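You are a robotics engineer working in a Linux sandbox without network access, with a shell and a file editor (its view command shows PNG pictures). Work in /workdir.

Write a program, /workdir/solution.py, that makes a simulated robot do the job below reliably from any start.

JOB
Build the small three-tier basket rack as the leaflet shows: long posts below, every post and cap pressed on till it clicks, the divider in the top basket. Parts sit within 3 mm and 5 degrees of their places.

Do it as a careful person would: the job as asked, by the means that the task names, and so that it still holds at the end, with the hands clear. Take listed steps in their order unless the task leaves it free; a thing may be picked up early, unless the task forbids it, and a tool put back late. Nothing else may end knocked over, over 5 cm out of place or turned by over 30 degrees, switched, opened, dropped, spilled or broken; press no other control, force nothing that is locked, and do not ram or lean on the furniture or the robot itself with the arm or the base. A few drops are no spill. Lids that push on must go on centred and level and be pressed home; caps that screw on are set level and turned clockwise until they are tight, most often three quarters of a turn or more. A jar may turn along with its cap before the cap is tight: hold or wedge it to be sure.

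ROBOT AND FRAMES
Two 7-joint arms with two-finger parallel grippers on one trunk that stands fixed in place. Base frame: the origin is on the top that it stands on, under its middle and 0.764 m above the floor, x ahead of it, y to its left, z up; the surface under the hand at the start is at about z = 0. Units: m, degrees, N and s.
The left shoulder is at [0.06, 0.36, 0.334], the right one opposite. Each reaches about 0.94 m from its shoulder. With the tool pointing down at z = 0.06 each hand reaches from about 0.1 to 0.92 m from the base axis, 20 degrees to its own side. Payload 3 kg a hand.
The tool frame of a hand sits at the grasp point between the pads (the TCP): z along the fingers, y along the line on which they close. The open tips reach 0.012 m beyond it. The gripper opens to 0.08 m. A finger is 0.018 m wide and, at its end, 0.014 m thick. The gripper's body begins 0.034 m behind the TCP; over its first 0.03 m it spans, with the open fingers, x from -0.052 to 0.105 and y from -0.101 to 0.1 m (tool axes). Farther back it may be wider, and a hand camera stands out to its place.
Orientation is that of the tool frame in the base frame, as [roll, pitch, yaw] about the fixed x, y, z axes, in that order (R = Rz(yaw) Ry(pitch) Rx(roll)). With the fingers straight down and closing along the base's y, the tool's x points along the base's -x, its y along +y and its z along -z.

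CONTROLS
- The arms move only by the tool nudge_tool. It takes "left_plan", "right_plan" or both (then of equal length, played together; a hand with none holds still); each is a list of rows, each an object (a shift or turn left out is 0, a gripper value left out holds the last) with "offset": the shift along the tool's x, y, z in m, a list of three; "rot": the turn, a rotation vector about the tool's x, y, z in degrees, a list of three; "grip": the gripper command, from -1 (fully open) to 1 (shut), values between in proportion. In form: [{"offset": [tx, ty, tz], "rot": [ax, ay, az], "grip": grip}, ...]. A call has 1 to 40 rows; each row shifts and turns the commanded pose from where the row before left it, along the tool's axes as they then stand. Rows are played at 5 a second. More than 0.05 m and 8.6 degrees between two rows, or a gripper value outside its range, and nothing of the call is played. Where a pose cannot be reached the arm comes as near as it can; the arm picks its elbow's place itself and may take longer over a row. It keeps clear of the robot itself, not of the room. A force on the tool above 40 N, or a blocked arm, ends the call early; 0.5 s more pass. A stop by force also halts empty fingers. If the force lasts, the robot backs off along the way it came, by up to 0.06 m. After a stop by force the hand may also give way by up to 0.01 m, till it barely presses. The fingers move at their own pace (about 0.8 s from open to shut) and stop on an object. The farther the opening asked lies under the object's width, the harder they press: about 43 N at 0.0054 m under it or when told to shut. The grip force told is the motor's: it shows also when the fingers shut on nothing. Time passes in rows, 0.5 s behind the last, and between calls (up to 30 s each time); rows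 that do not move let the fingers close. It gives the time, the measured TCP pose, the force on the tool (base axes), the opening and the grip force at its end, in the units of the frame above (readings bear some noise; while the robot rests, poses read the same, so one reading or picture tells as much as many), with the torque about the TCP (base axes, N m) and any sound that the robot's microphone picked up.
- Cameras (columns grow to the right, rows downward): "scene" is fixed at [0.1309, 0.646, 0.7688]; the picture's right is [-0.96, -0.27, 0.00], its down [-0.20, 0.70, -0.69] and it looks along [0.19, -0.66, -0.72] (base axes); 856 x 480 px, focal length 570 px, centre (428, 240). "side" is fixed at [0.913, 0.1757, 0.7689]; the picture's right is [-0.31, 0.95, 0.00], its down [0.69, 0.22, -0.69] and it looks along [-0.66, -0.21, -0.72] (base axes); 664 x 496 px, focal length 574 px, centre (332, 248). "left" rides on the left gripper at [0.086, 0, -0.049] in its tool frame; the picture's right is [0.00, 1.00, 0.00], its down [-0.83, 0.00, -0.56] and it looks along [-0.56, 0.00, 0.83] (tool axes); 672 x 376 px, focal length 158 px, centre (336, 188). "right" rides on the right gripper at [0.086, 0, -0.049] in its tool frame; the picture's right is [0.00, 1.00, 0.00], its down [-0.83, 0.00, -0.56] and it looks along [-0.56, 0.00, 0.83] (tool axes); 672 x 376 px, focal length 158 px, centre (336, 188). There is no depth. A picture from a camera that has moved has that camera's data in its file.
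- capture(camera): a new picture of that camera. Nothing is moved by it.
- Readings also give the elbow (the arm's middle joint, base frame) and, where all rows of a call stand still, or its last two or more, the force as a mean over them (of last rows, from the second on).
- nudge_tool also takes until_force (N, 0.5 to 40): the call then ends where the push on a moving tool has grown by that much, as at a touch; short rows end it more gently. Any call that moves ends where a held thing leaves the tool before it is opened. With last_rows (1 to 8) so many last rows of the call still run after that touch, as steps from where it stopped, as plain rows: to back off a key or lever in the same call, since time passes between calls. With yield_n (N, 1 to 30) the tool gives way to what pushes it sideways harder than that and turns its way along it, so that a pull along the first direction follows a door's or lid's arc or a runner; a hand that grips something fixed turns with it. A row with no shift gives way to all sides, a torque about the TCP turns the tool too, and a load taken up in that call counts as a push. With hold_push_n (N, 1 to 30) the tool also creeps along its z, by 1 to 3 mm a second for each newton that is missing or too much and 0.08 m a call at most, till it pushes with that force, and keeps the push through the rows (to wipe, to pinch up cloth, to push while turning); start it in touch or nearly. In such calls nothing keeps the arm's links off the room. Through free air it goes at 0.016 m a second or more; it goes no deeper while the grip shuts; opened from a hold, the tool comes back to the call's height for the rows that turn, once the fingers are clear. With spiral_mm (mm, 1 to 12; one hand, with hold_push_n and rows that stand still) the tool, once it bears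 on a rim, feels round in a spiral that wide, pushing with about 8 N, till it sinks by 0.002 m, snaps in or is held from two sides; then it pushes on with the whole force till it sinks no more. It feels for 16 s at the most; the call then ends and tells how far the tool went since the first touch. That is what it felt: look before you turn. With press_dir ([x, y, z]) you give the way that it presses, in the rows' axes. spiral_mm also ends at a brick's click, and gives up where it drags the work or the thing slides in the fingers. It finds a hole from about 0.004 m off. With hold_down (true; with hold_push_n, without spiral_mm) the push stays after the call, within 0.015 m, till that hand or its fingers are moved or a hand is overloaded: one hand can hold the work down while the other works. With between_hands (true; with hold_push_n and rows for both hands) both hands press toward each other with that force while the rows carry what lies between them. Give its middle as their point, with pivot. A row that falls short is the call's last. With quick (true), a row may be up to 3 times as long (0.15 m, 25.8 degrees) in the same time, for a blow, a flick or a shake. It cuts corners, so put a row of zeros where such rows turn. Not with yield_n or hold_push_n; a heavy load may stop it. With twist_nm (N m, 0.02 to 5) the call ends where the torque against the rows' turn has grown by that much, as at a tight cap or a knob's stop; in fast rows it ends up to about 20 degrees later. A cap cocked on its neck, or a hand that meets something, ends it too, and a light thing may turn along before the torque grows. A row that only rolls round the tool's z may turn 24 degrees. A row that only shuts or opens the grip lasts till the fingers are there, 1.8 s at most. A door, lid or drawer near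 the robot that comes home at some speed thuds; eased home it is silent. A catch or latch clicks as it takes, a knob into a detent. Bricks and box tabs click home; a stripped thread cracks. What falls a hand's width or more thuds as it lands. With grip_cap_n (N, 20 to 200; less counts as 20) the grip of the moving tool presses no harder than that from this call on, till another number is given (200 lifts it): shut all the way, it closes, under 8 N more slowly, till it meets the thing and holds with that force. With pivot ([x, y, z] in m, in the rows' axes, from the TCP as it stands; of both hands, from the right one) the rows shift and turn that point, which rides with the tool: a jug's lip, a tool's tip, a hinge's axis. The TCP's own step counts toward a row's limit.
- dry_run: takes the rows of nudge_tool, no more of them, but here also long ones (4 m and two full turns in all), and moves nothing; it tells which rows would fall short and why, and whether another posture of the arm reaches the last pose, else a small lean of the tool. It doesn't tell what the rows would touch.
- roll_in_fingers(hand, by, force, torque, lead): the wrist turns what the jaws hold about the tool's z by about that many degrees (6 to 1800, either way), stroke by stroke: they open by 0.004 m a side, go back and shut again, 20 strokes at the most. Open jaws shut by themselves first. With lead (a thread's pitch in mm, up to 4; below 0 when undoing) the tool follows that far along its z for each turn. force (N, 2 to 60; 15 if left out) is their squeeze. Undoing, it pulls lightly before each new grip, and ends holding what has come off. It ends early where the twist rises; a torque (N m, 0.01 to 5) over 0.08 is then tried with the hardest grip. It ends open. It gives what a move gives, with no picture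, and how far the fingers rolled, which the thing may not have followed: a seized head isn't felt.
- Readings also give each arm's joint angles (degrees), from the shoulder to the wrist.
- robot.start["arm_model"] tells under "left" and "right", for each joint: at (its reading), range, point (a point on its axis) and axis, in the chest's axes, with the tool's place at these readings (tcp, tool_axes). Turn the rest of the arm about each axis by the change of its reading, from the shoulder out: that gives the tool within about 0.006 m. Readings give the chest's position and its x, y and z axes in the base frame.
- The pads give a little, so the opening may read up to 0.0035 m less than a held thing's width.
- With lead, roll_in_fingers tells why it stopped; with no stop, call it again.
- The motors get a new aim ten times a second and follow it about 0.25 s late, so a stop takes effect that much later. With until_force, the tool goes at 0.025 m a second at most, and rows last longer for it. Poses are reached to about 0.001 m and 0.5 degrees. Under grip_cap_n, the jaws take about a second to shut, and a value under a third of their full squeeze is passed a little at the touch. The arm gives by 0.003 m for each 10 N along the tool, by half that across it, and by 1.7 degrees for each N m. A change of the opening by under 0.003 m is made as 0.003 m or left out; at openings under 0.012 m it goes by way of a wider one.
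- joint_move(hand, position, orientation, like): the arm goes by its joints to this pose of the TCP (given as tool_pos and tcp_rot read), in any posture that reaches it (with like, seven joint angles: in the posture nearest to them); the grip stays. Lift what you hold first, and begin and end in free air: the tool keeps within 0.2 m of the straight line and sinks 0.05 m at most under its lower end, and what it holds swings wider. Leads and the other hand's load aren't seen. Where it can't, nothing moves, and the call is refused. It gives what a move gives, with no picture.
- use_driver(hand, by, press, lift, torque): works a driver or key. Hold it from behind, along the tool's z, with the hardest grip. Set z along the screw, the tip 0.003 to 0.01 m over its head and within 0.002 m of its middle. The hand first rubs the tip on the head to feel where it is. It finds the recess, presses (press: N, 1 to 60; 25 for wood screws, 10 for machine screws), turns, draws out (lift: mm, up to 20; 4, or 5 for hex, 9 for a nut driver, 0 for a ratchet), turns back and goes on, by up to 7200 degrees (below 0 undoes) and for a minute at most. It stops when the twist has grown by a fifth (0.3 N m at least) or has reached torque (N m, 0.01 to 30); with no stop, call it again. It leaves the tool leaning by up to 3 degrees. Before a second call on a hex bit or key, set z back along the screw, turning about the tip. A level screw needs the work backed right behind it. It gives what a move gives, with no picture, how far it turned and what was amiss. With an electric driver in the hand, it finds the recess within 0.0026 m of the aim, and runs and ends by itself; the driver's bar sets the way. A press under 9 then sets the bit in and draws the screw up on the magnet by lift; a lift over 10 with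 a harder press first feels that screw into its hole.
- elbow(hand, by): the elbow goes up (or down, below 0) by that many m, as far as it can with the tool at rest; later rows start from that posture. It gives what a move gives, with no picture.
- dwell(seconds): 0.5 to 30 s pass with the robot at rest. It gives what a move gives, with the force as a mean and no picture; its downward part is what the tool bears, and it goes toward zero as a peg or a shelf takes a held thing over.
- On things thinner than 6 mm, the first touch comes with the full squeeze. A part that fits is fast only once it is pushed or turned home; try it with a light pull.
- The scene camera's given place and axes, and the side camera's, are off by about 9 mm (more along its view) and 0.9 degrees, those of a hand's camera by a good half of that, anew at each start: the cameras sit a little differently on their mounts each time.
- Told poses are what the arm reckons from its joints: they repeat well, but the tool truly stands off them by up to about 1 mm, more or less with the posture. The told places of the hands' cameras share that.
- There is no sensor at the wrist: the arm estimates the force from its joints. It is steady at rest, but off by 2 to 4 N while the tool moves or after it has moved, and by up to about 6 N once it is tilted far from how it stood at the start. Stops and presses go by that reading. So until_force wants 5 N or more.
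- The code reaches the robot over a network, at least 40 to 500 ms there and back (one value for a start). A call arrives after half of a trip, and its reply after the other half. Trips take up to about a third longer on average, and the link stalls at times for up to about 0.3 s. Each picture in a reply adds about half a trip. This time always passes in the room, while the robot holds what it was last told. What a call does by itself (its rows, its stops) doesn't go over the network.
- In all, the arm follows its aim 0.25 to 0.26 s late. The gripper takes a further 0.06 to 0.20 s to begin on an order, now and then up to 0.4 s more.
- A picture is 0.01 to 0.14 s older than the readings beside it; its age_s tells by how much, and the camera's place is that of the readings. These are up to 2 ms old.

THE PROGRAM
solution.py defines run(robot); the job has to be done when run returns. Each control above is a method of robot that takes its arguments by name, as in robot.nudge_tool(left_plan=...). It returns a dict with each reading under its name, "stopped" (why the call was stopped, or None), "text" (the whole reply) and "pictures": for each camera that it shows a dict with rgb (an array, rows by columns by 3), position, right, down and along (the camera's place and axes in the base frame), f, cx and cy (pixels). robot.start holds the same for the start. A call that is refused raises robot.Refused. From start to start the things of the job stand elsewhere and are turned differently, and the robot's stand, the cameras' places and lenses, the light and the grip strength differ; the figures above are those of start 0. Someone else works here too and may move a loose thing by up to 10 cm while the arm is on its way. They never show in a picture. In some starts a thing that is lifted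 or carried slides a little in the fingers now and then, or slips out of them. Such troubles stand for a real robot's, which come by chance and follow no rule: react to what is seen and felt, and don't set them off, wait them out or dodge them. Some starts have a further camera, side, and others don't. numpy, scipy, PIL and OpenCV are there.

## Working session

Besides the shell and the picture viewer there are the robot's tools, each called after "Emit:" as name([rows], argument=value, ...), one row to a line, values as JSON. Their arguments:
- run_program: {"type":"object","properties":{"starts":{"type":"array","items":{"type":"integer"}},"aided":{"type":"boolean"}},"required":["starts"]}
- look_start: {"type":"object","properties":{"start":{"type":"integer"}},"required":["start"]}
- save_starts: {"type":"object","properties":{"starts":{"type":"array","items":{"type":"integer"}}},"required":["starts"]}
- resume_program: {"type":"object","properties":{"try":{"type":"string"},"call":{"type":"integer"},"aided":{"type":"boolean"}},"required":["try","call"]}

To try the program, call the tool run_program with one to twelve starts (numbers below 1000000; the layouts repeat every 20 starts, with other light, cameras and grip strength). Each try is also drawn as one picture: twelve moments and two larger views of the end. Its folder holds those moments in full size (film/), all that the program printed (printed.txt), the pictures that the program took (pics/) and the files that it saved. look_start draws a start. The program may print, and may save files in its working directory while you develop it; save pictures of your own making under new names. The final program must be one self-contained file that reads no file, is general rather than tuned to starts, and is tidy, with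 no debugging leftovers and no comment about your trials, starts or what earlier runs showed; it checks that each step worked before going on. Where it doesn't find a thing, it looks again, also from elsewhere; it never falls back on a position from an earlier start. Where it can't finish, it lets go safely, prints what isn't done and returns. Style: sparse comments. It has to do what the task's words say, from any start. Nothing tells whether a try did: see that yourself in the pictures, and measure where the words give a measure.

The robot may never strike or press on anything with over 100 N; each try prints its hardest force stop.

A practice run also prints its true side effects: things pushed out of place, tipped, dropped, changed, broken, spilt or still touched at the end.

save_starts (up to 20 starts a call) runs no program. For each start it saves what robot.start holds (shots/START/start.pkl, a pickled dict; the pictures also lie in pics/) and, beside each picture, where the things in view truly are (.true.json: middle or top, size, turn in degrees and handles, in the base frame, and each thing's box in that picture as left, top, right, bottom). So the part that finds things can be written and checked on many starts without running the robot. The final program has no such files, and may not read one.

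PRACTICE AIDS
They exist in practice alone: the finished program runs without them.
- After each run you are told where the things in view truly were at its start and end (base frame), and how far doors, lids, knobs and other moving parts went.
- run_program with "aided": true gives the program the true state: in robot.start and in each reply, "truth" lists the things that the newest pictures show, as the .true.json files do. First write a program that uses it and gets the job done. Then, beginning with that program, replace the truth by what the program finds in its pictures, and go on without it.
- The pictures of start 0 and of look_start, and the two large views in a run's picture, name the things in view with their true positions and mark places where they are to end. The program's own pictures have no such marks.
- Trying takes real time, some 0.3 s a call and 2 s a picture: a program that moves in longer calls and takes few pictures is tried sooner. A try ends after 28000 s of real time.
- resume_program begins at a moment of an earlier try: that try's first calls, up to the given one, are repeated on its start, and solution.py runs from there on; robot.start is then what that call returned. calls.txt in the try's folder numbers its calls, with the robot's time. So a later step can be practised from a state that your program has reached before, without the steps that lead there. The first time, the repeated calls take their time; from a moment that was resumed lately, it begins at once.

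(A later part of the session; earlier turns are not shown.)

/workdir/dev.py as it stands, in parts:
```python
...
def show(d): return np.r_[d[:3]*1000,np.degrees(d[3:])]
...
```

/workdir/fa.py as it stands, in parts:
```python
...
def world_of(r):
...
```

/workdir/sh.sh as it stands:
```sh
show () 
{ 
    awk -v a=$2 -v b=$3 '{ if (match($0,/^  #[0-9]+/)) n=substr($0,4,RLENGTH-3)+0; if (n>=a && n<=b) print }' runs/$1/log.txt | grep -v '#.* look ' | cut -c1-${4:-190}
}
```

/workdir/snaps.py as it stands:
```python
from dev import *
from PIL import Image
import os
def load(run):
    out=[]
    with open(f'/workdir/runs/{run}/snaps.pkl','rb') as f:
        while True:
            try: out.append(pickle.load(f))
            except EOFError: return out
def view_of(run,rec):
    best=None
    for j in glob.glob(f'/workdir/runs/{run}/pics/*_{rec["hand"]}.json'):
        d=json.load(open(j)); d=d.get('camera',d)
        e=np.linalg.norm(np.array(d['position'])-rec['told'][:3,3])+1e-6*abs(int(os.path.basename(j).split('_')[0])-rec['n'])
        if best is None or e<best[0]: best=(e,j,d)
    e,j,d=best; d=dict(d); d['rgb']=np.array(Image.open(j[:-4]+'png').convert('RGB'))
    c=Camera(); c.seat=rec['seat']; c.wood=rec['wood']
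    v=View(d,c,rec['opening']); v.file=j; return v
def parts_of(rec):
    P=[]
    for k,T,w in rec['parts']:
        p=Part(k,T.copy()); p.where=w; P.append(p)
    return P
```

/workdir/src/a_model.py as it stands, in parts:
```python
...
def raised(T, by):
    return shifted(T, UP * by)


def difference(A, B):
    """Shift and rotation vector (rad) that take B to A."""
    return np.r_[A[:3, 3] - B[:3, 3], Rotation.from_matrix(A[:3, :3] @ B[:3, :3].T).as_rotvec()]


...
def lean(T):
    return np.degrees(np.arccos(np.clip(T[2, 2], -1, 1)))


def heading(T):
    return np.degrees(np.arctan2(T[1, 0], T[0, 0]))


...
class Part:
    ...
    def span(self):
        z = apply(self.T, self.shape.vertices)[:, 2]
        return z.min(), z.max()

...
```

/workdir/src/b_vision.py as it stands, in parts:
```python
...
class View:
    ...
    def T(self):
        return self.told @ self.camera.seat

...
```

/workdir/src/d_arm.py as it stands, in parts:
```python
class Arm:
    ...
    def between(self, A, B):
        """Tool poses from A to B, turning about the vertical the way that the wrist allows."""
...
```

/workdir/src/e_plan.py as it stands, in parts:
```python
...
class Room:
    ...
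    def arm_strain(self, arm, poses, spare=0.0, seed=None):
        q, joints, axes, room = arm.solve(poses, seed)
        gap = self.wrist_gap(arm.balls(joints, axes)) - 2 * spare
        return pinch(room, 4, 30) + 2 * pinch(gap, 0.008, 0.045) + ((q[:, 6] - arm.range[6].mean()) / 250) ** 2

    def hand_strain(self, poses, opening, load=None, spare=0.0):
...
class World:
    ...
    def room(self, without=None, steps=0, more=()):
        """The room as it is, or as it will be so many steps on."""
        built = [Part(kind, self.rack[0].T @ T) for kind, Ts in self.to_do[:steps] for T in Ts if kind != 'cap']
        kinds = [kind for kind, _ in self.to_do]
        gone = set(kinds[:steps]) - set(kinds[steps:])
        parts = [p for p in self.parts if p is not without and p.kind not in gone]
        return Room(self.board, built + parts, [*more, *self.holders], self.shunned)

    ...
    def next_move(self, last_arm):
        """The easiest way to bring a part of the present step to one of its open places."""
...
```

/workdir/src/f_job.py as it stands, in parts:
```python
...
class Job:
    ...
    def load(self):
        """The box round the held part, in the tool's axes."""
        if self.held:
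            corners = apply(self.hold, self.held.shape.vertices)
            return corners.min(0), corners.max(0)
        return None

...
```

Emit:
run_program(starts=[0,1,2,7,20,21,22,27], aided=true)

```text
start 0: the program ran to its end; ended at 205 s after 157 calls; force stops 0; side effects: none; picture: runs/020_start0/film.png
truly, at the start (base frame, m): small footed basket middle [0.31, 0.02, 0.041], turned -90.0 degrees; small basket middle [0.41, 0.265, 0.032], turned -90.0 degrees; small basket middle [0.41, -0.225, 0.032], turned -90.0 degrees; basket divider middle [0.45, -0.04, 0.035], turned -90.0 degrees; long post middle [0.26, 0.185, 0.06], turned -90.0 degrees; long post middle [0.26, 0.235, 0.06], turned -90.0 degrees; long post middle [0.26, 0.285, 0.06], turned -90.0 degrees; long post middle [0.26, 0.335, 0.06], turned -90.0 degrees; short post middle [0.26, -0.145, 0.05], turned -90.0 degrees; short post middle [0.26, -0.195, 0.05], turned -90.0 degrees; short post middle [0.26, -0.245, 0.05], turned -90.0 degrees; short post middle [0.26, -0.295, 0.05], turned -90.0 degrees; post cap middle [0.43, -0.087, 0.02], turned 64.0 degrees; post cap middle [0.505, 0.167, 0.02], turned 63.0 degrees; post cap middle [0.479, 0.107, 0.02], turned -170.0 degrees; post cap middle [0.306, 0.217, 0.02], turned -78.0 degrees
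truly, at the end (base frame, m): small footed basket middle [0.31, 0.02, 0.041], turned -90.0 degrees; small basket middle [0.409, 0.264, 0.032], turned -90.0 degrees; small basket middle [0.41, -0.225, 0.032], turned -90.0 degrees; basket divider middle [0.45, -0.04, 0.035], turned -90.0 degrees; long post middle [0.26, 0.185, 0.06], turned -90.0 degrees; long post middle [0.26, 0.235, 0.06], turned -90.0 degrees; long post middle [0.26, 0.285, 0.06], turned -90.0 degrees; long post middle [0.26, 0.335, 0.06], turned -90.0 degrees; short post middle [0.26, -0.145, 0.05], turned -90.0 degrees; short post middle [0.26, -0.195, 0.05], turned -90.0 degrees; short post middle [0.26, -0.245, 0.05], turned -90.0 degrees; short post middle [0.26, -0.295, 0.05], turned -90.0 degrees; post cap middle [0.43, -0.087, 0.02], turned 64.0 degrees; post cap middle [0.505, 0.167, 0.02], turned 63.0 degrees; post cap middle [0.479, 0.107, 0.02], turned -170.0 degrees; post cap middle [0.306, 0.217, 0.02], turned -78.0 degrees
cpu 3 calls 146

start 1: the program ran to its end; ended at 203 s after 157 calls; force stops 0; side effects: none; picture: runs/020_start1/film.png
truly, at the start (base frame, m): small footed basket middle [0.307, -0.055, 0.041], turned -90.0 degrees; small basket middle [0.408, 0.19, 0.032], turned -90.0 degrees; small basket middle [0.399, -0.316, 0.032], turned -125.0 degrees; basket divider middle [0.446, -0.116, 0.035], turned -90.0 degrees; long post middle [0.258, 0.111, 0.06], turned -90.0 degrees; long post middle [0.258, 0.161, 0.06], turned -90.0 degrees; long post middle [0.259, 0.211, 0.06], turned -90.0 degrees; long post middle [0.259, 0.261, 0.06], turned -90.0 degrees; short post middle [0.256, -0.219, 0.05], turned -90.0 degrees; short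 post middle [0.255, -0.269, 0.05], turned -90.0 degrees; short post middle [0.255, -0.319, 0.05], turned -90.0 degrees; short post middle [0.254, -0.369, 0.05], turned -90.0 degrees; post cap middle [0.422, 0.045, 0.02], turned -90.0 degrees; post cap middle [0.467, 0.056, 0.02], turned 171.0 degrees; post cap middle [0.482, -0.066, 0.02], turned -48.0 degrees; post cap middle [0.511, 0.078, 0.02], turned -65.0 degrees
truly, at the end (base frame, m): small footed basket middle [0.307, -0.055, 0.041], turned -90.0 degrees; small basket middle [0.408, 0.19, 0.032], turned -90.0 degrees; small basket middle [0.409, -0.319, 0.032], turned -123.0 degrees; basket divider middle [0.446, -0.116, 0.035], turned -90.0 degrees; long post middle [0.258, 0.111, 0.06], turned -90.0 degrees; long post middle [0.258, 0.161, 0.06], turned -90.0 degrees; long post middle [0.259, 0.211, 0.06], turned -90.0 degrees; long post middle [0.259, 0.261, 0.06], turned -90.0 degrees; short post middle [0.256, -0.219, 0.05], turned -90.0 degrees; short post middle [0.255, -0.269, 0.05], turned -90.0 degrees; short post middle [0.255, -0.319, 0.05], turned -90.0 degrees; short post middle [0.254, -0.369, 0.05], turned -90.0 degrees; post cap middle [0.422, 0.045, 0.02], turned -90.0 degrees; post cap middle [0.467, 0.056, 0.02], turned 171.0 degrees; post cap middle [0.482, -0.066, 0.02], turned -48.0 degrees; post cap middle [0.511, 0.078, 0.02], turned -65.0 degrees
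cpu 3 calls 146

start 2: the program ran to its end; ended at 219 s after 156 calls; force stops 0; side effects: none; picture: runs/020_start2/film.png
truly, at the start (base frame, m): small footed basket middle [0.302, 0.019, 0.041], turned -92.0 degrees; small basket middle [0.408, 0.262, 0.032], turned -92.0 degrees; small basket middle [0.436, -0.24, 0.032], turned 11.0 degrees; basket divider middle [0.44, -0.044, 0.035], turned -92.0 degrees; long post middle [0.256, 0.186, 0.06], turned -92.0 degrees; long post middle [0.258, 0.236, 0.06], turned -92.0 degrees; long post middle [0.259, 0.286, 0.06], turned -92.0 degrees; long post middle [0.26, 0.336, 0.06], turned -92.0 degrees; short post middle [0.247, -0.144, 0.05], turned -92.0 degrees; short post middle [0.246, -0.194, 0.05], turned -92.0 degrees; short post middle [0.244, -0.244, 0.05], turned -92.0 degrees; short post middle [0.243, -0.294, 0.05], turned -92.0 degrees; post cap middle [0.296, 0.181, 0.02], turned -32.0 degrees; post cap middle [0.41, -0.096, 0.02], turned 139.0 degrees; post cap middle [0.414, 0.038, 0.02], turned -11.0 degrees; post cap middle [0.471, -0.103, 0.02], turned -71.0 degrees
truly, at the end (base frame, m): small footed basket middle [0.302, 0.019, 0.041], turned -92.0 degrees; small basket middle [0.409, 0.261, 0.032], turned -92.0 degrees; small basket middle [0.438, -0.243, 0.032], turned 12.0 degrees; basket divider middle [0.44, -0.045, 0.035], turned -92.0 degrees; long post middle [0.257, 0.185, 0.06], turned -92.0 degrees; long post middle [0.258, 0.235, 0.06], turned -92.0 degrees; long post middle [0.259, 0.285, 0.06], turned -92.0 degrees; long post middle [0.261, 0.335, 0.06], turned -92.0 degrees; short post middle [0.247, -0.145, 0.05], turned -92.0 degrees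; short post middle [0.246, -0.195, 0.05], turned -92.0 degrees; short post middle [0.245, -0.245, 0.05], turned -92.0 degrees; short post middle [0.243, -0.295, 0.05], turned -92.0 degrees; post cap middle [0.296, 0.18, 0.02], turned -32.0 degrees; post cap middle [0.41, -0.096, 0.02], turned 139.0 degrees; post cap middle [0.415, 0.038, 0.02], turned -11.0 degrees; post cap middle [0.472, -0.104, 0.02], turned -71.0 degrees
cpu 3 calls 145

start 7: the program ran to its end; ended at 238 s after 157 calls; force stops 0; side effects: none; picture: runs/020_start7/film.png
truly, at the start (base frame, m): small footed basket middle [0.306, -0.061, 0.041], turned -90.0 degrees; small basket middle [0.404, 0.184, 0.032], turned -90.0 degrees; small basket middle [0.408, -0.305, 0.032], turned -90.0 degrees; basket divider middle [0.446, -0.12, 0.035], turned -90.0 degrees; long post middle [0.254, 0.103, 0.06], turned -90.0 degrees; long post middle [0.254, 0.153, 0.06], turned -90.0 degrees; long post middle [0.253, 0.203, 0.06], turned -90.0 degrees; long post middle [0.253, 0.253, 0.06], turned -90.0 degrees; short post middle [0.257, -0.227, 0.05], turned -90.0 degrees; short post middle [0.258, -0.277, 0.05], turned -90.0 degrees; short post middle [0.258, -0.327, 0.05], turned -90.0 degrees; short post middle [0.258, -0.377, 0.05], turned -90.0 degrees; post cap middle [0.433, 0.023, 0.02], turned 144.0 degrees; post cap middle [0.296, -0.232, 0.02], turned 119.0 degrees; post cap middle [0.401, -0.078, 0.02], turned 133.0 degrees; post cap middle [0.45, -0.147, 0.02], turned -135.0 degrees
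truly, at the end (base frame, m): small footed basket middle [0.306, -0.061, 0.041], turned -90.0 degrees; small basket middle [0.405, 0.179, 0.032], turned -90.0 degrees; small basket middle [0.408, -0.305, 0.032], turned -90.0 degrees; basket divider middle [0.446, -0.12, 0.035], turned -90.0 degrees; long post middle [0.254, 0.103, 0.06], turned -90.0 degrees; long post middle [0.254, 0.153, 0.06], turned -90.0 degrees; long post middle [0.253, 0.203, 0.06], turned -90.0 degrees; long post middle [0.253, 0.253, 0.06], turned -90.0 degrees; short post middle [0.257, -0.227, 0.05], turned -90.0 degrees; short post middle [0.258, -0.277, 0.05], turned -90.0 degrees; short post middle [0.258, -0.327, 0.05], turned -90.0 degrees; short post middle [0.258, -0.377, 0.05], turned -90.0 degrees; post cap middle [0.433, 0.023, 0.02], turned 144.0 degrees; post cap middle [0.296, -0.232, 0.02], turned 119.0 degrees; post cap middle [0.401, -0.078, 0.02], turned 133.0 degrees; post cap middle [0.45, -0.147, 0.02], turned -135.0 degrees
cpu 3 calls 146

start 20: the program ran to its end; ended at 258 s after 159 calls; force stops 0; side effects: none; picture: runs/020_start20/film.png
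truly, at the start (base frame, m): small footed basket middle [0.31, 0.02, 0.041], turned -90.0 degrees; small basket middle [0.41, 0.265, 0.032], turned -90.0 degrees; small basket middle [0.41, -0.225, 0.032], turned -90.0 degrees; basket divider middle [0.45, -0.04, 0.035], turned -90.0 degrees; long post middle [0.26, 0.185, 0.06], turned -90.0 degrees; long post middle [0.26, 0.235, 0.06], turned -90.0 degrees; long post middle [0.26, 0.285, 0.06], turned -90.0 degrees; long post middle [0.26, 0.335, 0.06], turned -90.0 degrees; short post middle [0.26, -0.145, 0.05], turned -90.0 degrees; short post middle [0.26, -0.195, 0.05], turned -90.0 degrees; short post middle [0.26, -0.245, 0.05], turned -90.0 degrees; short post middle [0.26, -0.295, 0.05], turned -90.0 degrees; post cap middle [0.43, -0.087, 0.02], turned 64.0 degrees; post cap middle [0.505, 0.167, 0.02], turned 63.0 degrees; post cap middle [0.479, 0.107, 0.02], turned -170.0 degrees; post cap middle [0.306, 0.217, 0.02], turned -78.0 degrees
truly, at the end (base frame, m): small footed basket middle [0.31, 0.02, 0.041], turned -90.0 degrees; small basket middle [0.409, 0.277, 0.032], turned -90.0 degrees; small basket middle [0.41, -0.225, 0.032], turned -90.0 degrees; basket divider middle [0.45, -0.04, 0.035], turned -90.0 degrees; long post middle [0.26, 0.185, 0.06], turned -90.0 degrees; long post middle [0.26, 0.235, 0.06], turned -90.0 degrees; long post middle [0.26, 0.285, 0.06], turned -90.0 degrees; long post middle [0.26, 0.335, 0.06], turned -90.0 degrees; short post middle [0.26, -0.145, 0.05], turned -90.0 degrees; short post middle [0.26, -0.195, 0.05], turned -90.0 degrees; short post middle [0.26, -0.245, 0.05], turned -90.0 degrees; short post middle [0.26, -0.295, 0.05], turned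 -90.0 degrees; post cap middle [0.43, -0.087, 0.02], turned 64.0 degrees; post cap middle [0.505, 0.167, 0.02], turned 63.0 degrees; post cap middle [0.479, 0.107, 0.02], turned -170.0 degrees; post cap middle [0.306, 0.217, 0.02], turned -78.0 degrees
cpu 3 calls 148

start 21: the program ran to its end; ended at 214 s after 160 calls; force stops 0; side effects: none; picture: runs/020_start21/film.png
truly, at the start (base frame, m): small footed basket middle [0.307, -0.055, 0.041], turned -90.0 degrees; small basket middle [0.408, 0.19, 0.032], turned -90.0 degrees; small basket middle [0.399, -0.316, 0.032], turned -125.0 degrees; basket divider middle [0.446, -0.116, 0.035], turned -90.0 degrees; long post middle [0.258, 0.111, 0.06], turned -90.0 degrees; long post middle [0.258, 0.161, 0.06], turned -90.0 degrees; long post middle [0.258, 0.211, 0.06], turned -90.0 degrees; long post middle [0.259, 0.261, 0.06], turned -90.0 degrees; short post middle [0.256, -0.219, 0.05], turned -90.0 degrees; short post middle [0.255, -0.269, 0.05], turned -90.0 degrees; short post middle [0.255, -0.319, 0.05], turned -90.0 degrees; short post middle [0.255, -0.369, 0.05], turned -90.0 degrees; post cap middle [0.422, 0.045, 0.02], turned -90.0 degrees; post cap middle [0.467, 0.056, 0.02], turned 171.0 degrees; post cap middle [0.482, -0.066, 0.02], turned -48.0 degrees; post cap middle [0.511, 0.078, 0.02], turned -65.0 degrees
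truly, at the end (base frame, m): small footed basket middle [0.307, -0.055, 0.041], turned -90.0 degrees; small basket middle [0.408, 0.19, 0.032], turned -90.0 degrees; small basket middle [0.409, -0.321, 0.032], turned -124.0 degrees; basket divider middle [0.446, -0.116, 0.035], turned -90.0 degrees; long post middle [0.258, 0.111, 0.06], turned -90.0 degrees; long post middle [0.258, 0.161, 0.06], turned -90.0 degrees; long post middle [0.258, 0.211, 0.06], turned -90.0 degrees; long post middle [0.259, 0.261, 0.06], turned -90.0 degrees; short post middle [0.256, -0.219, 0.05], turned -90.0 degrees; short post middle [0.255, -0.269, 0.05], turned -90.0 degrees; short post middle [0.255, -0.319, 0.05], turned -90.0 degrees; short post middle [0.255, -0.369, 0.05], turned -90.0 degrees; post cap middle [0.422, 0.045, 0.02], turned -90.0 degrees; post cap middle [0.467, 0.056, 0.02], turned 171.0 degrees; post cap middle [0.482, -0.066, 0.02], turned -48.0 degrees; post cap middle [0.511, 0.078, 0.02], turned -65.0 degrees
cpu 3 calls 149

start 22: the program ran to its end; ended at 224 s after 168 calls; force stops 0; side effects: none; picture: runs/020_start22/film.png
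truly, at the start (base frame, m): small footed basket middle [0.302, 0.02, 0.041], turned -92.0 degrees; small basket middle [0.408, 0.262, 0.032], turned -92.0 degrees; small basket middle [0.436, -0.24, 0.032], turned 11.0 degrees; basket divider middle [0.44, -0.044, 0.035], turned -92.0 degrees; long post middle [0.256, 0.186, 0.06], turned -92.0 degrees; long post middle [0.258, 0.236, 0.06], turned -92.0 degrees; long post middle [0.259, 0.286, 0.06], turned -92.0 degrees; long post middle [0.26, 0.336, 0.06], turned -92.0 degrees; short post middle [0.247, -0.144, 0.05], turned -92.0 degrees; short post middle [0.246, -0.194, 0.05], turned -92.0 degrees; short post middle [0.244, -0.244, 0.05], turned -92.0 degrees; short post middle [0.243, -0.294, 0.05], turned -92.0 degrees; post cap middle [0.296, 0.181, 0.02], turned -32.0 degrees; post cap middle [0.41, -0.095, 0.02], turned 139.0 degrees; post cap middle [0.414, 0.038, 0.02], turned -11.0 degrees; post cap middle [0.471, -0.103, 0.02], turned -71.0 degrees
truly, at the end (base frame, m): small footed basket middle [0.302, 0.02, 0.041], turned -92.0 degrees; small basket middle [0.408, 0.262, 0.032], turned -92.0 degrees; small basket middle [0.431, -0.213, 0.032], turned 11.0 degrees; basket divider middle [0.44, -0.044, 0.035], turned -92.0 degrees; long post middle [0.256, 0.186, 0.06], turned -92.0 degrees; long post middle [0.258, 0.236, 0.06], turned -92.0 degrees; long post middle [0.259, 0.286, 0.06], turned -92.0 degrees; long post middle [0.26, 0.336, 0.06], turned -92.0 degrees; short post middle [0.247, -0.144, 0.05], turned -92.0 degrees; short post middle [0.246, -0.194, 0.05], turned -92.0 degrees; short post middle [0.244, -0.244, 0.05], turned -92.0 degrees; short post middle [0.243, -0.294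, 0.05], turned -92.0 degrees; post cap middle [0.296, 0.181, 0.02], turned -32.0 degrees; post cap middle [0.41, -0.095, 0.02], turned 139.0 degrees; post cap middle [0.414, 0.038, 0.02], turned -11.0 degrees; post cap middle [0.471, -0.103, 0.02], turned -71.0 degrees
cpu 3 calls 157

start 27: the program ran to its end; ended at 272 s after 157 calls; force stops 0; side effects: none; picture: runs/020_start27/film.png
truly, at the start (base frame, m): small footed basket middle [0.306, -0.061, 0.041], turned -90.0 degrees; small basket middle [0.404, 0.184, 0.032], turned -90.0 degrees; small basket middle [0.408, -0.305, 0.032], turned -90.0 degrees; basket divider middle [0.446, -0.12, 0.035], turned -90.0 degrees; long post middle [0.254, 0.103, 0.06], turned -90.0 degrees; long post middle [0.254, 0.153, 0.06], turned -90.0 degrees; long post middle [0.253, 0.203, 0.06], turned -90.0 degrees; long post middle [0.253, 0.253, 0.06], turned -90.0 degrees; short post middle [0.257, -0.227, 0.05], turned -90.0 degrees; short post middle [0.258, -0.277, 0.05], turned -90.0 degrees; short post middle [0.258, -0.327, 0.05], turned -90.0 degrees; short post middle [0.258, -0.377, 0.05], turned -90.0 degrees; post cap middle [0.433, 0.023, 0.02], turned 144.0 degrees; post cap middle [0.296, -0.232, 0.02], turned 119.0 degrees; post cap middle [0.401, -0.078, 0.02], turned 133.0 degrees; post cap middle [0.45, -0.147, 0.02], turned -135.0 degrees
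truly, at the end (base frame, m): small footed basket middle [0.306, -0.061, 0.041], turned -90.0 degrees; small basket middle [0.405, 0.179, 0.032], turned -90.0 degrees; small basket middle [0.408, -0.305, 0.032], turned -90.0 degrees; basket divider middle [0.446, -0.12, 0.035], turned -90.0 degrees; long post middle [0.254, 0.103, 0.06], turned -90.0 degrees; long post middle [0.254, 0.153, 0.06], turned -90.0 degrees; long post middle [0.253, 0.203, 0.06], turned -90.0 degrees; long post middle [0.253, 0.253, 0.06], turned -90.0 degrees; short post middle [0.257, -0.227, 0.05], turned -90.0 degrees; short post middle [0.258, -0.277, 0.05], turned -90.0 degrees; short post middle [0.258, -0.327, 0.05], turned -90.0 degrees; short post middle [0.258, -0.377, 0.05], turned -90.0 degrees; post cap middle [0.433, 0.023, 0.02], turned 144.0 degrees; post cap middle [0.296, -0.232, 0.02], turned 119.0 degrees; post cap middle [0.401, -0.078, 0.02], turned 133.0 degrees; post cap middle [0.45, -0.147, 0.02], turned -135.0 degrees
cpu 3 calls 146
```

```bash
cd /workdir; for s in 0 1 2 7 20 21 22 27; do echo "$s: $(cat runs/020_start$s/out.txt)"; done; . ./sh.sh; show 020_start0 8 28 150; ls runs/020_start0/pics | head -20
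```

```text
0: deepS w2.9-2.9 ok 0; deepS w2.9-2.9 ok 1; deepS w2.9-2.9 ok 1; deepS w2.9-2.9 ok 2; deepS w2.9-2.9 ok 1; deepS w2.9-2.9 ok 1; lipS w8.7-8.7 ok 1; lipS w8.7-8.7 ok 1; lipS w8.7-8.7 ok 0; lipS w8.7-8.7 ok 1
1: deep w14.7-14.3 ok 6; deep w2.8-2.8 ok 0; deep w2.8-2.8 ok 1; deep w2.8-2.8 ok 6; deep w2.8-2.8 ok 1; deep w2.8-2.8 ok 0; lip w8.8-8.8 ok 1; lip w8.8-8.8 ok 1; lip w8.8-8.8 ok 2; lip w8.8-8.8 ok 0
2: deep w14.4-14.4 DROP 32; deep w14.4-14.4 ok 5; deep w14.4-14.4 ok 5; deep w14.4-14.4 ok 5; deep w14.4-14.4 ok 7; deep w14.4-14.4 ok 7; lip w8.7-8.7 ok 2; lip w8.4-8.4 ok 1; lip w8.7-8.7 ok 0; lip w8.7-8.7 ok 1
7: deepS w3.0-3.0 ok 3; deepS w3.0-3.0 ok 1; deepS w3.0-3.0 ok 1; deepS w3.0-3.0 ok 0; deepS w3.0-3.0 ok 1; deepS w3.0-3.0 ok 1; lipS w8.5-8.5 ok 0; lipS w8.7-8.7 ok 0; lipS w8.5-8.5 ok 0; lipS w8.5-8.5 ok 0
20: deepS w2.8-2.8 ok 4; deepS w2.8-2.8 ok 3; deepS w2.8-2.8 ok 2; deepS w2.8-2.8 ok 2; deepS w2.8-2.8 ok 2; deepS w2.8-2.8 ok 0; lipS w8.8-8.8 ok 1; lipS w8.4-8.4 ok 1; lipS w8.8-8.8 ok 1; lipS w8.8-8.8 ok 1
21: deep w14.5-14.5 ok 7; deep w3.0-3.0 ok 1; deep w3.0-3.0 ok 1; deep w3.0-3.0 ok 2; deep w3.0-3.0 ok 1; deep w3.0-3.0 ok 1; lip w8.7-8.7 ok 0; lip w8.7-8.7 ok 1; lip w8.7-8.7 ok 1; lip w8.7-8.7 ok 1
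22: deep w14.4-14.4 ok 8; deep w14.4-14.4 ok 7; deep w14.8-14.4 ok 7; deep w14.4-14.4 ok 6; deep w14.4-14.4 ok 6; deep w14.4-14.4 ok 7; lip w8.9-8.9 DROP 1; lip w8.9-8.9 ok 0; lip w8.9-8.9 ok 0; lip w8.9-8.9 ok 0
27: deepS w2.8-2.8 ok 1; deepS w2.8-2.8 ok 1; deepS w2.8-2.8 ok 1; deepS w2.8-2.8 ok 1; deepS w2.8-2.8 ok 1; deepS w2.8-2.8 ok 0; lipS w8.8-8.8 ok 0; lipS w8.8-8.8 ok 0; lipS w8.8-8.8 ok 0; lipS w8.8-8.8 ok 0
  #8 t13 rjoint_move [ 399.7 -619.8  499.6] F[-0.6 -0.6  1.3] w80.0  [-27 -24  -8 118  -3  85  -4] 
  #9 t15 rjoint_move [ 399.6 -619.9  499.6] F[-1.2 -1.   1.3] w80.0  [ -3 -27 -27 118 -12  86   3] 
take basket 1 3.3663612726066874 [ 0.09  0.   -0.02]
  #10 t18 r11 [ 402.7 -336.   372.2] F[ 1.  -1.8  1.1] w38.6  [ 22 -41 -14 150 -13  70 -30] 
  #11 t19 rjoint_move [ 402.7 -336.1  372.3] F[ 0.9 -0.5  1.2] w38.6  [  4 -40   1 150  -2  68 -40] 
  #12 t22 r10 [406.6 -80.1 257.7] F[ 0.  -1.9 -0.2] w38.6  [ 30 -15  10 148   0  40 -73] 
  #13 t24 r10 [409.7 176.  142.4] F[-0.9 -1.3  2.1] w38.6  [  36   28   20  114   -6   31 -121] 
  #14 t26 r3 [410.3 175.6  84.6] F[0.1 0.9 0.7] w38.6   
  #15 t26 r1 [409.8 174.3  73.6] F[0.9 0.3 1.9] w38.6   
  #16 t29 r9 [409.6 175.4  39.3] F[-0.7 -0.3  3.4] w38.6 u9  
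  #17 t30 r1 [410.  174.6  39.4] F[-1.4 -0.2  4.3] w2.9   
  #18 t31 r2 [410.3 175.1  70.2] F[0.6 0.1 1.1] w2.9   
  #19 t32 r6 [409.9 174.6 209.6] F[ 0.9 -1.6  0.5] w2.9   
  #21 t34 r3 [379.6 224.3 209.5] F[ 0.4 -0.6  1.3] w2.9   
  #22 t35 r3 [410.3 174.6 209.6] F[ 0.  -1.8  1.4] w2.9   
  #23 t37 r6 [409.9 175.1  49.8] F[ 0.6 -1.6 -0.2] w2.9   
  #24 t39 r6 [409.9 175.6  42.7] F[ 0.2 -0.4  1.5] w2.9 u6  stopped in row 6 (right hand): the force on the tool changed by as much as was asked; the 
  #25 t39 r1 [410.3 174.7  42.5] F[ 0.3 -0.8  1.8] w2.9   
  #26 t40 r1 [410.3 174.8  42.5] F[ 0.2 -0.5  1.4] w38.0   
  #27 t42 r5 [410.3 174.7  91.9] F[-0.7 -0.5  0.3] w38.0   
take basket 1 3.3663612726066874 [ 0.09  0.   -0.02]
  #28 t43 r2 [410.  175.   83.8] F[-1.2 -0.3  1.7] w38.0   
000_left.json
000_left.png
000_right.json
000_right.png
000_scene.json
000_scene.png
000_side.json
000_side.png
012_scene.json
012_scene.png
025_right.json
025_right.png
035_scene.json
035_scene.png
053_scene.json
053_scene.png
070_scene.json
070_scene.png
087_scene.json
087_scene.png
```

```bash
cd /workdir && . ./sh.sh; show 020_start2 10 24 250; grep -B8 -A2 'left the tool' runs/020_start22/log.txt | cut -c1-200; grep -h '^take' runs/020_start{1,2}/log.txt | head -20; ls runs/020_start1/pics | grep -v scene | tail -4;  ls runs/020_start2/pics | grep -v scene | tail -4
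```

```text
  #10 t21 ljoint_move [412.7 203.7 315.2] F[ 0.5 -0.7  0.9] w38.4  [ 19 -30   6 152   0  54 -49] 
  #11 t24 l14 [ 423.2 -183.4  140.8] F[ 0.9  0.1 -0.6] w38.4  [  36   30   20  111  -11   32 -107] 
  #12 t26 l3 [ 422.8 -183.3   82.7] F[ 1.5  0.3 -1.3] w38.4   
  #13 t26 l1 [ 424.9 -182.5   74. ] F[ 0.4  1.  -0.8] w38.4   
  #14 t29 l9 [ 425.7 -183.    39.7] F[ 0.  -0.5  0.5] w38.4 u9  
  #15 t30 l1 [ 425.7 -183.1   40. ] F[-0.4 -1.4  1.9] w14.4   
  #16 t31 l2 [ 423.5 -182.9   67.9] F[-0.7 -0.8 -1. ] w14.4   
  #17 t33 l6 [ 423.3 -183.4  208.2] F[ 1.  -0.9 -0.6] w14.4   
  #19 t35 l3 [ 394.2 -132.3  208. ] F[-0.9 -0.6 -0.7] w14.4   
  #20 t36 l3 [ 423.6 -183.2  207.7] F[-1.   0.  -0.4] w14.4   
  #21 t38 l6 [ 422.6 -183.1   66.4] F[-0.6  0.5 -1. ] w0.0   stopped in row 6 (left hand): the held thing left the tool; the commanded pose is now the measured one
  #22 t39 l5 [ 423.5 -183.1  127.7] F[-0.6 -0.5  0.1] w0.0   
take basket 1 0.06325659387629053 [ 0.    0.06 -0.02]
  #23 t41 l2 [ 423.9 -183.6  143.9] F[ 1.4 -0.1  0.4] w38.0   
  #24 t42 l2 [ 424.2 -215.1  143.9] F[-0.9  0.8  0.4] w38.0   
  #106 t155 l3 [ 417.2 -148.7  100.8] F[0.7 0.9 0.7] w37.4   
  #107 t156 l1 [ 417.2 -149.6   91.4] F[-0.1 -0.1  1.5] w37.4   
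  #108 t158 l9 [ 416.7 -149.5   56. ] F[ 0.6 -0.2  1.6] w37.4 u9  
  #109 t159 l1 [ 416.7 -149.5   56.1] F[ 0.5 -0.1  1.5] w8.9   
  #110 t160 l2 [ 416.1 -148.5   86.1] F[1.  0.3 1.3] w8.9   
  #111 t162 l6 [ 416.2 -148.8  226.4] F[-0.1  3.  -1. ] w8.9   
  #112 t163 l3 [386.6 -98.6 226.5] F[ 0.2 -0.7 -1. ] w8.9   
  #113 t164 l3 [ 416.9 -149.1  226.4] F[-1.3  1.  -0.8] w8.9   
  #114 t166 l6 [ 417.2 -148.4   66.7] F[0.2 0.1 1.4] w0.0   stopped in row 6 (left hand): the held thing left the tool; the commanded pose is now the measured one
  #115 t168 l6 [ 417.5 -147.5  126.5] F[ 1.  -0.2  0. ] w0.0   
take basket 0 0.17406635613519494 [0.   0.06 0.  ]
take basket 1 0.5479205302713248 [ 0.    0.06 -0.02]
take basket 1 1.0770567348787112 [ 0.03  0.06 -0.02]
take basket 1 1.0770567348787112 [ 0.03  0.06 -0.02]
take basket 1 1.072507613930529 [ 0.03  0.06 -0.02]
take basket 1 1.090233400996185 [ 0.03  0.06 -0.02]
take basket 1 1.0717167360993174 [ 0.03  0.06 -0.02]
take basket 0 1.541048598941027 [0.03 0.06 0.  ]
take basket 0 1.53735512119351 [0.03 0.06 0.  ]
take basket 0 1.4110637712907361 [0.03 0.06 0.  ]
take basket 0 1.4097957372850372 [0.03 0.06 0.  ]
take basket 1 0.17451253398439032 [ 0.    0.06 -0.02]
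take basket 1 0.06325659387629053 [ 0.    0.06 -0.02]
take basket 1 0.06414453841033353 [ 0.    0.06 -0.02]
take basket 1 0.06918141599135517 [ 0.    0.06 -0.02]
take basket 1 0.14466489082442746 [ 0.    0.06 -0.02]
take basket 1 0.08504786452743139 [ 0.    0.06 -0.02]
take basket 0 0.07216858379612467 [0.   0.06 0.  ]
take basket 0 0.07246474954141614 [0.   0.06 0.  ]
take basket 0 0.07261258033735707 [0.   0.06 0.  ]
take basket 0 0.07261258033735707 [0.   0.06 0.  ]
000_side.json
000_side.png
023_right.json
023_right.png
000_side.json
000_side.png
024_left.json
024_left.png
```

```bash
cd /workdir && ls runs/019_start7/pics | sed -n 60,130p | tr '\n' ' '; grep -n 'look' runs/019_start7/log.txt | awk -F'#' '{print $2}' | awk '$1>376 && $1<410' ; python3 - <<'EOF'
from PIL import Image
import glob
fs=['runs/020_start1/pics/023_right.png','runs/020_start2/pics/024_left.png']+[f for f in sorted(glob.glob('runs/019_start7/pics/*.png')) if 395<=int(f.split('/')[-1].split('_')[0])<=410][:2]
print(fs)
im=Image.new('RGB',(1344,752))
for i,f in enumerate(fs): im.paste(Image.open(f),((i%2)*672,(i//2)*376))
im.save('v/a.png')
EOF
```

```text
124_right.png 132_right.json 132_right.png 144_left.json 144_left.png 157_left.json 157_left.png 165_left.json 165_left.png 172_left.json 172_left.png 181_left.json 181_left.png 188_left.json 188_left.png 193_left.json 193_left.png 202_left.json 202_left.png 210_left.json 210_left.png 221_right.json 221_right.png 231_right.json 231_right.png 238_right.json 238_right.png 243_right.json 243_right.png 246_right.json 246_right.png 255_right.json 255_right.png 266_right.json 266_right.png 271_right.json 271_right.png 276_right.json 276_right.png 286_right.json 286_right.png 291_right.json 291_right.png 296_right.json 296_right.png 300_right.json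 300_right.png 308_right.json 308_right.png 319_right.json 319_right.png 322_right.json 322_right.png 328_right.json 328_right.png 334_right.json 334_right.png 343_right.json 343_right.png 346_right.json 346_right.png 350_right.json 350_right.png 355_right.json 355_right.png 386_left.json 386_left.png 421_right.json 421_right.png 430_right.json 430_right.png 377 look right bias[0.  0.3 0.5]
386 look right bias[0.1 0.2 0.9]
396 look right bias[-0.   0.1  0.8]
399 look right bias[-0.1  0.1  0.6]
409 look right bias[0.1 0.4 0.4]
['runs/020_start1/pics/023_right.png', 'runs/020_start2/pics/024_left.png']
```

View /workdir/v/a.png

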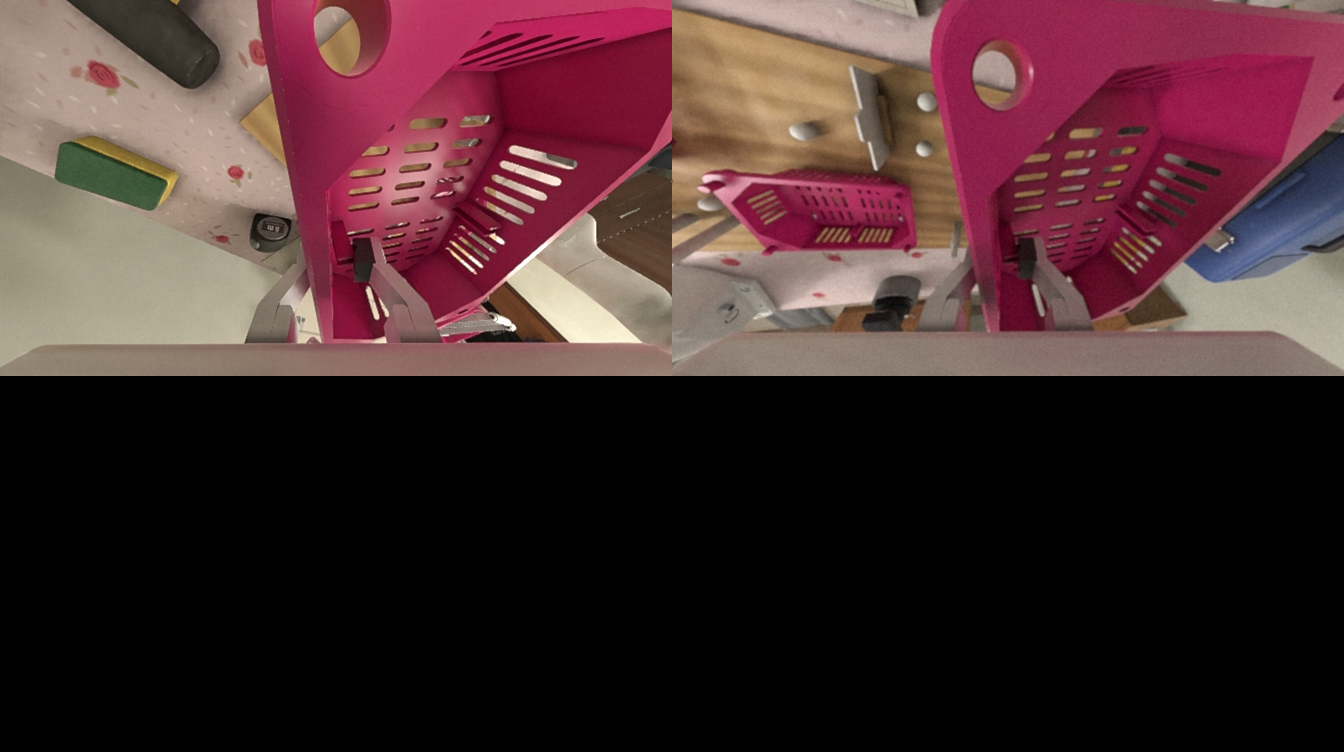

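```bash
cd /workdir && . ./sh.sh; show 019_start7 266 312 150 | grep -v '^  rack' | cut -c1-130; cat > t1.py <<'EOF'
from fa import *
R=load('019_start7')
for r in R:
    if 'trouble' in r['tag']:
        w=world_of(r); w.holders=r['holders']; a=w.arms[0]; m=w.next_move(a); goal=m.part.T@m.grasp; goal=raised(goal,m.part.span[1]+0.026-goal[2,3]); start=a.aim
        print(r['n'],m.cost,start[:3,3],goal[:3,3],heading(start),heading(goal)); room=w.room()
        for z in (0.27,0.3,0.35,0.4,0.45,0.5,0.55):
            P=np.array(a.between(raised(start,max(0,z-start[2,3])),raised(goal,z-goal[2,3])))
            print(z,room.hand_strain(P,0.032,None,0.012).round(1)[-6:],room.arm_strain(a,P,0.012).round(1)[-6:],room.hand_strain(P,0.032,None,0.0).round(1)[-3:])
EOF
python3 t1.py
```

```text
  #266 t506 r5 [252.7 254.  249.7] F[-1.8  0.8 -1.9] w14.7   
  #267 t509 r13 [ 251.3 -147.5  251.3] F[-2.   0.2  0.1] w14.7  [ 36 -37  14 163   7  63  -8] 
  #268 t511 r4 [ 251.8 -148.3  161.6] F[-1.3  0.8 -0.2] w14.7   
  sight hold change [-0.1 -0.3 -0.1  0.4 -0.6  0.1]
  #270 t512 r1 [ 252.1 -149.3  155. ] F[-0.6  0.6  1.3] w14.7   
  #271 t513 r1 [ 252.7 -148.3  149.1] F[-2.7  0.4  1.3] w14.7   
  #272 t514 r1 [ 252.7 -148.3  149.2] F[-2.5  0.5  1.4] w14.7   
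  #273 t515 r1 [ 252.1 -149.   149. ] F[-3.3 -0.3  0.9] w14.7   
  #274 t516 r1 [ 252.1 -149.   149. ] F[-3.2 -0.2  1.1] w14.7   
  #275 t517 r1 [ 252.8 -148.8  148. ] F[-2.8  0.5  1.6] w14.7   
  #276 t518 r1 [ 252.8 -148.7  148.1] F[-2.6  0.4  1.9] w14.7   
  #277 t519 r1 [ 252.7 -148.8  149. ] F[-2.4  0.   0.9] w14.7   
  #278 t522 r14 [ 252.1 -148.8  140.2] F[-1.2  1.8  1.2] w14.7 u6  
  sight hold change [ 0.5  0.  -0.5 -0.1 -0.2 -0. ]
  #280 t525 r5 [ 251.8 -149.1  160.3] F[-1.   1.5  0.8] w14.7   
  #281 t526 r2 [ 251.2 -145.2  161.3] F[-1.7 -0.2 -0.6] w14.7   
  sight hold change [ 0.2 -0.  -0.3  0.1  0.1  0. ]
  #283 t528 r1 [ 252.5 -148.6  153.8] F[-1.8  0.   2.1] w14.7   
  #284 t528 r1 [ 252.9 -148.4  148. ] F[-1.5  1.5  2.2] w14.7   
  #285 t532 r14 [ 252.8 -147.6  143. ] F[-2.1 -1.4  0.4] w14.7 u6  stopped in row 13 (right hand): the force on the tool changed b
  #286 t534 r5 [ 253.5 -148.   163.1] F[-1.1 -1.3  0. ] w14.7   
  #287 t535 r2 [ 253.2 -148.2  159.8] F[-0.4  0.2  0.5] w14.7   
  sight hold change [ 0.2  0.   0.  -0.   0.3  0. ]
  #289 t536 r1 [ 253.3 -146.9  154.7] F[-1.4  1.4  1.4] w14.7   
  #290 t537 r1 [ 252.9 -146.8  148.1] F[-1.5 -0.5  0.8] w14.7   
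  #291 t540 r14 [ 253.2 -146.9  144.6] F[-1.8 -1.5  0.7] w14.7 u6  stopped in row 8 (right hand): the force on the tool changed by
  #292 t541 r5 [ 252.8 -147.4  165. ] F[-0.4  0.2  0.6] w14.7   
  #293 t543 r2 [ 252.  -147.4  160.1] F[-0.5 -0.7  0.5] w14.7   
  sight hold change [-0.   0.1  0.1 -0.1  0.1 -0. ]
  #295 t544 r1 [ 251.5 -148.3  154.7] F[-0.9 -0.8  1.5] w14.7   
  #296 t545 r1 [ 252.1 -149.2  148.2] F[-0.5 -1.1  0.1] w14.7   
  #297 t546 r1 [ 251.8 -148.2  148.4] F[-0.8 -1.3  1. ] w14.7   
  #298 t547 r1 [ 251.8 -148.3  148.3] F[-2.4 -0.7  2.1] w14.7   
  #299 t548 r1 [ 250.9 -148.6  148.3] F[-0.7 -0.5 -0.3] w14.7   
  #300 t549 r1 [ 251.8 -148.3  148.3] F[-1.6 -0.3  0.1] w14.7   
  #301 t552 r14 [ 251.9 -148.3  138.9] F[-1.5  0.  -0.3] w14.7 u6  
  sight hold change [ 0.3  0.  -0.1 -0.  -0.1 -0. ]
  #303 t555 r5 [ 251.8 -148.6  158.6] F[-2.  -0.2  0. ] w14.7   
  #304 t556 r2 [ 251.2 -145.3  159.3] F[-2.3  0.6  0.3] w14.7   
  sight hold change [ 0.   0.  -0.1 -0.  -0.2 -0. ]
  #306 t557 r1 [ 251.1 -146.8  154.7] F[-2.2 -1.9 -0.4] w14.7   
  #307 t558 r1 [ 251.4 -146.7  147.6] F[-2.  -0.5  2.6] w14.7   
  #308 t562 r14 [ 251.5 -147.   138.7] F[-0.9  0.1  2.1] w14.7 u6  
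  sight hold change [ 0.7 -0.1 -0.3  0.   0.3  0. ]
  #310 t564 r7 [ 252.  -146.7  134.9] F[-1.9  0.8  0.7] w14.7 u5  stopped in row 5 (right hand): the force on the tool changed by 
let_go 
  #311 t565 r1 [ 251.9 -146.7  134.9] F[-1.9  0.7  0.7] w14.7   
  #312 t566 r1 [ 250.9 -146.9  134.8] F[-1.   0.8  0.2] w31.7   
658 2.843694914250167 [ 0.25 -0.15  0.27] [ 0.26 -0.38  0.12] 137.28472982668572 26.67667017252596
0.27 [inf inf inf inf 0.6 0.3] [0. 0. 0. 0. 0. 0.] [0.1 0.  0. ]
0.3 [inf inf inf inf 0.6 0.3] [0. 0. 0. 0. 0. 0.] [0.1 0.  0. ]
0.35 [inf inf inf inf 0.6 0.3] [0. 0. 0. 0. 0. 0.] [0.1 0.  0. ]
0.4 [inf inf 0.9 0.4 0.1 0. ] [ 0.  0.  0.  0.  0. inf] [0. 0. 0.]
0.45 [0. 0. 0. 0. 0. 0.] [0.  0.  0.  0.1 inf inf] [0. 0. 0.]
0.5 [0. 0. 0. 0. 0. 0.] [ 0.  0. inf inf inf inf] [0. 0. 0.]
0.55 [0. 0. 0. 0. 0. 0.] [inf inf inf inf inf inf] [0. 0. 0.]
697 2.835496287607862 [ 0.31 -0.31  0.18] [ 0.26 -0.38  0.12] -30.00000000000001 24.793898760242538
0.27 [0.  0.  0.  0.  0.  0.2] [0.1 0.1 0.  0.  0.  0. ] [0. 0. 0.]
0.3 [0.  0.  0.  0.  0.  0.2] [0.1 0.1 0.  0.  0.  0. ] [0. 0. 0.]
0.35 [0.  0.  0.  0.  0.  0.2] [0.1 0.1 0.  0.  0.  0. ] [0. 0. 0.]
0.4 [0. 0. 0. 0. 0. 0.] [0.1 0.1 0.1 0.  0.2 inf] [0. 0. 0.]
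0.45 [0. 0. 0. 0. 0. 0.] [0.1 inf inf inf inf inf] [0. 0. 0.]
0.5 [0. 0. 0. 0. 0. 0.] [inf inf inf inf inf inf] [0. 0. 0.]
0.55 [0. 0. 0. 0. 0. 0.] [inf inf inf inf inf inf] [0. 0. 0.]
```

```bash
cd /workdir && . ./sh.sh; show 019_start7 266 312 150 | grep  '^  rack\|sight' | cut -c1-130; cat > t2.py <<'EOF'
from fa import *
R=load('019_start7')
for r in R:
    if r['tag']=='sight' and 266<r['n']<312:
        P=parts_of(r); h=[Part(k,T) for k,T,w in r['parts'] if w=='held'][0]; F=P[0]; slot=r['to_do'][0][1][0]
        print(r['n'],show(difference(h.T,F.T@slot))[:5], show(difference(h.T,np.eye(4)))[:3], lean(h.T).round(1), lean(F.T).round(1))
EOF
python3 t2.py; cat snaps.py
```

```text
  sight hold change [-0.1 -0.3 -0.1  0.4 -0.6  0.1]
  rack [305.9 -61.6  60.3] 90.4 lean 0.2 share 0.87 views 1
  sight hold change [ 0.5  0.  -0.5 -0.1 -0.2 -0. ]
  rack [306.1 -62.5  58.5] 89.9 lean 2.7 share 0.80 views 1
  sight hold change [ 0.2 -0.  -0.3  0.1  0.1  0. ]
  rack [305.8 -61.7  60.2] 90.3 lean 0.3 share 0.86 views 1
  sight hold change [ 0.2  0.   0.  -0.   0.3  0. ]
  rack [306.1 -61.1  60.4] 90.2 lean 0.2 share 0.87 views 1
  sight hold change [-0.   0.1  0.1 -0.1  0.1 -0. ]
  rack [306.2 -61.2  60.5] 90.2 lean 0.2 share 0.85 views 1
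  sight hold change [ 0.3  0.  -0.1 -0.  -0.1 -0. ]
  rack [306.1 -62.6  57.7] 89.6 lean 2.4 share 0.78 views 1
  sight hold change [ 0.   0.  -0.1 -0.  -0.2 -0. ]
  rack [305.6 -61.7  60.3] 90.0 lean 0.2 share 0.85 views 1
  sight hold change [ 0.7 -0.1 -0.3  0.   0.3  0. ]
  rack [305.9 -61.1  60.4] 89.8 lean 1.6 share 0.87 views 1
269 [ 0.27 -0.25 28.33  2.17 -1.29] [ 252.16 -149.23   88.19] 1.3 0.5
279 [-0.36 -0.41  7.91  0.65  0.89] [ 251.09 -149.35   67.78] 0.5 0.2
282 [ 0.34 -0.14 27.69  3.66 -7.35] [ 251.29 -149.52   88.88] 2.9 2.7
288 [ 0.4   0.26 27.76 -0.22  0.82] [ 251.67 -148.72   87.45] 0.3 0.3
294 [-0.66  0.15 27.58 -0.23  0.62] [ 250.65 -148.15   87.67] 0.3 0.2
302 [-1.18 -1.02  6.5   0.14  0.28] [ 250.35 -149.45   66.65] 0.0 0.2
305 [-0.25  0.07 26.77  2.18 -6.3 ] [ 250.21 -149.13   87.16] 2.1 2.4
309 [-0.79  0.18  6.88  0.12  0.08] [ 249.82 -148.53   66.86] 0.1 0.2
from dev import *
from PIL import Image
import os
def load(run):
    out=[]
    with open(f'/workdir/runs/{run}/snaps.pkl','rb') as f:
        while True:
            try: out.append(pickle.load(f))
            except EOFError: return out
def view_of(run,rec):
    best=None
    for j in glob.glob(f'/workdir/runs/{run}/pics/*_{rec["hand"]}.json'):
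        d=json.load(open(j)); d=d.get('camera',d)
        e=np.linalg.norm(np.array(d['position'])-rec['told'][:3,3])+1e-6*abs(int(os.path.basename(j).split('_')[0])-rec['n'])
        if best is None or e<best[0]: best=(e,j,d)
    e,j,d=best; d=dict(d); d['rgb']=np.array(Image.open(j[:-4]+'png').convert('RGB'))
    c=Camera(); c.seat=rec['seat']; c.wood=rec['wood']
    v=View(d,c,rec['opening']); v.file=j; return v
def parts_of(rec):
    P=[]
    for k,T,w in rec['parts']:
        p=Part(k,T.copy()); p.where=w; P.append(p)
    return P
```

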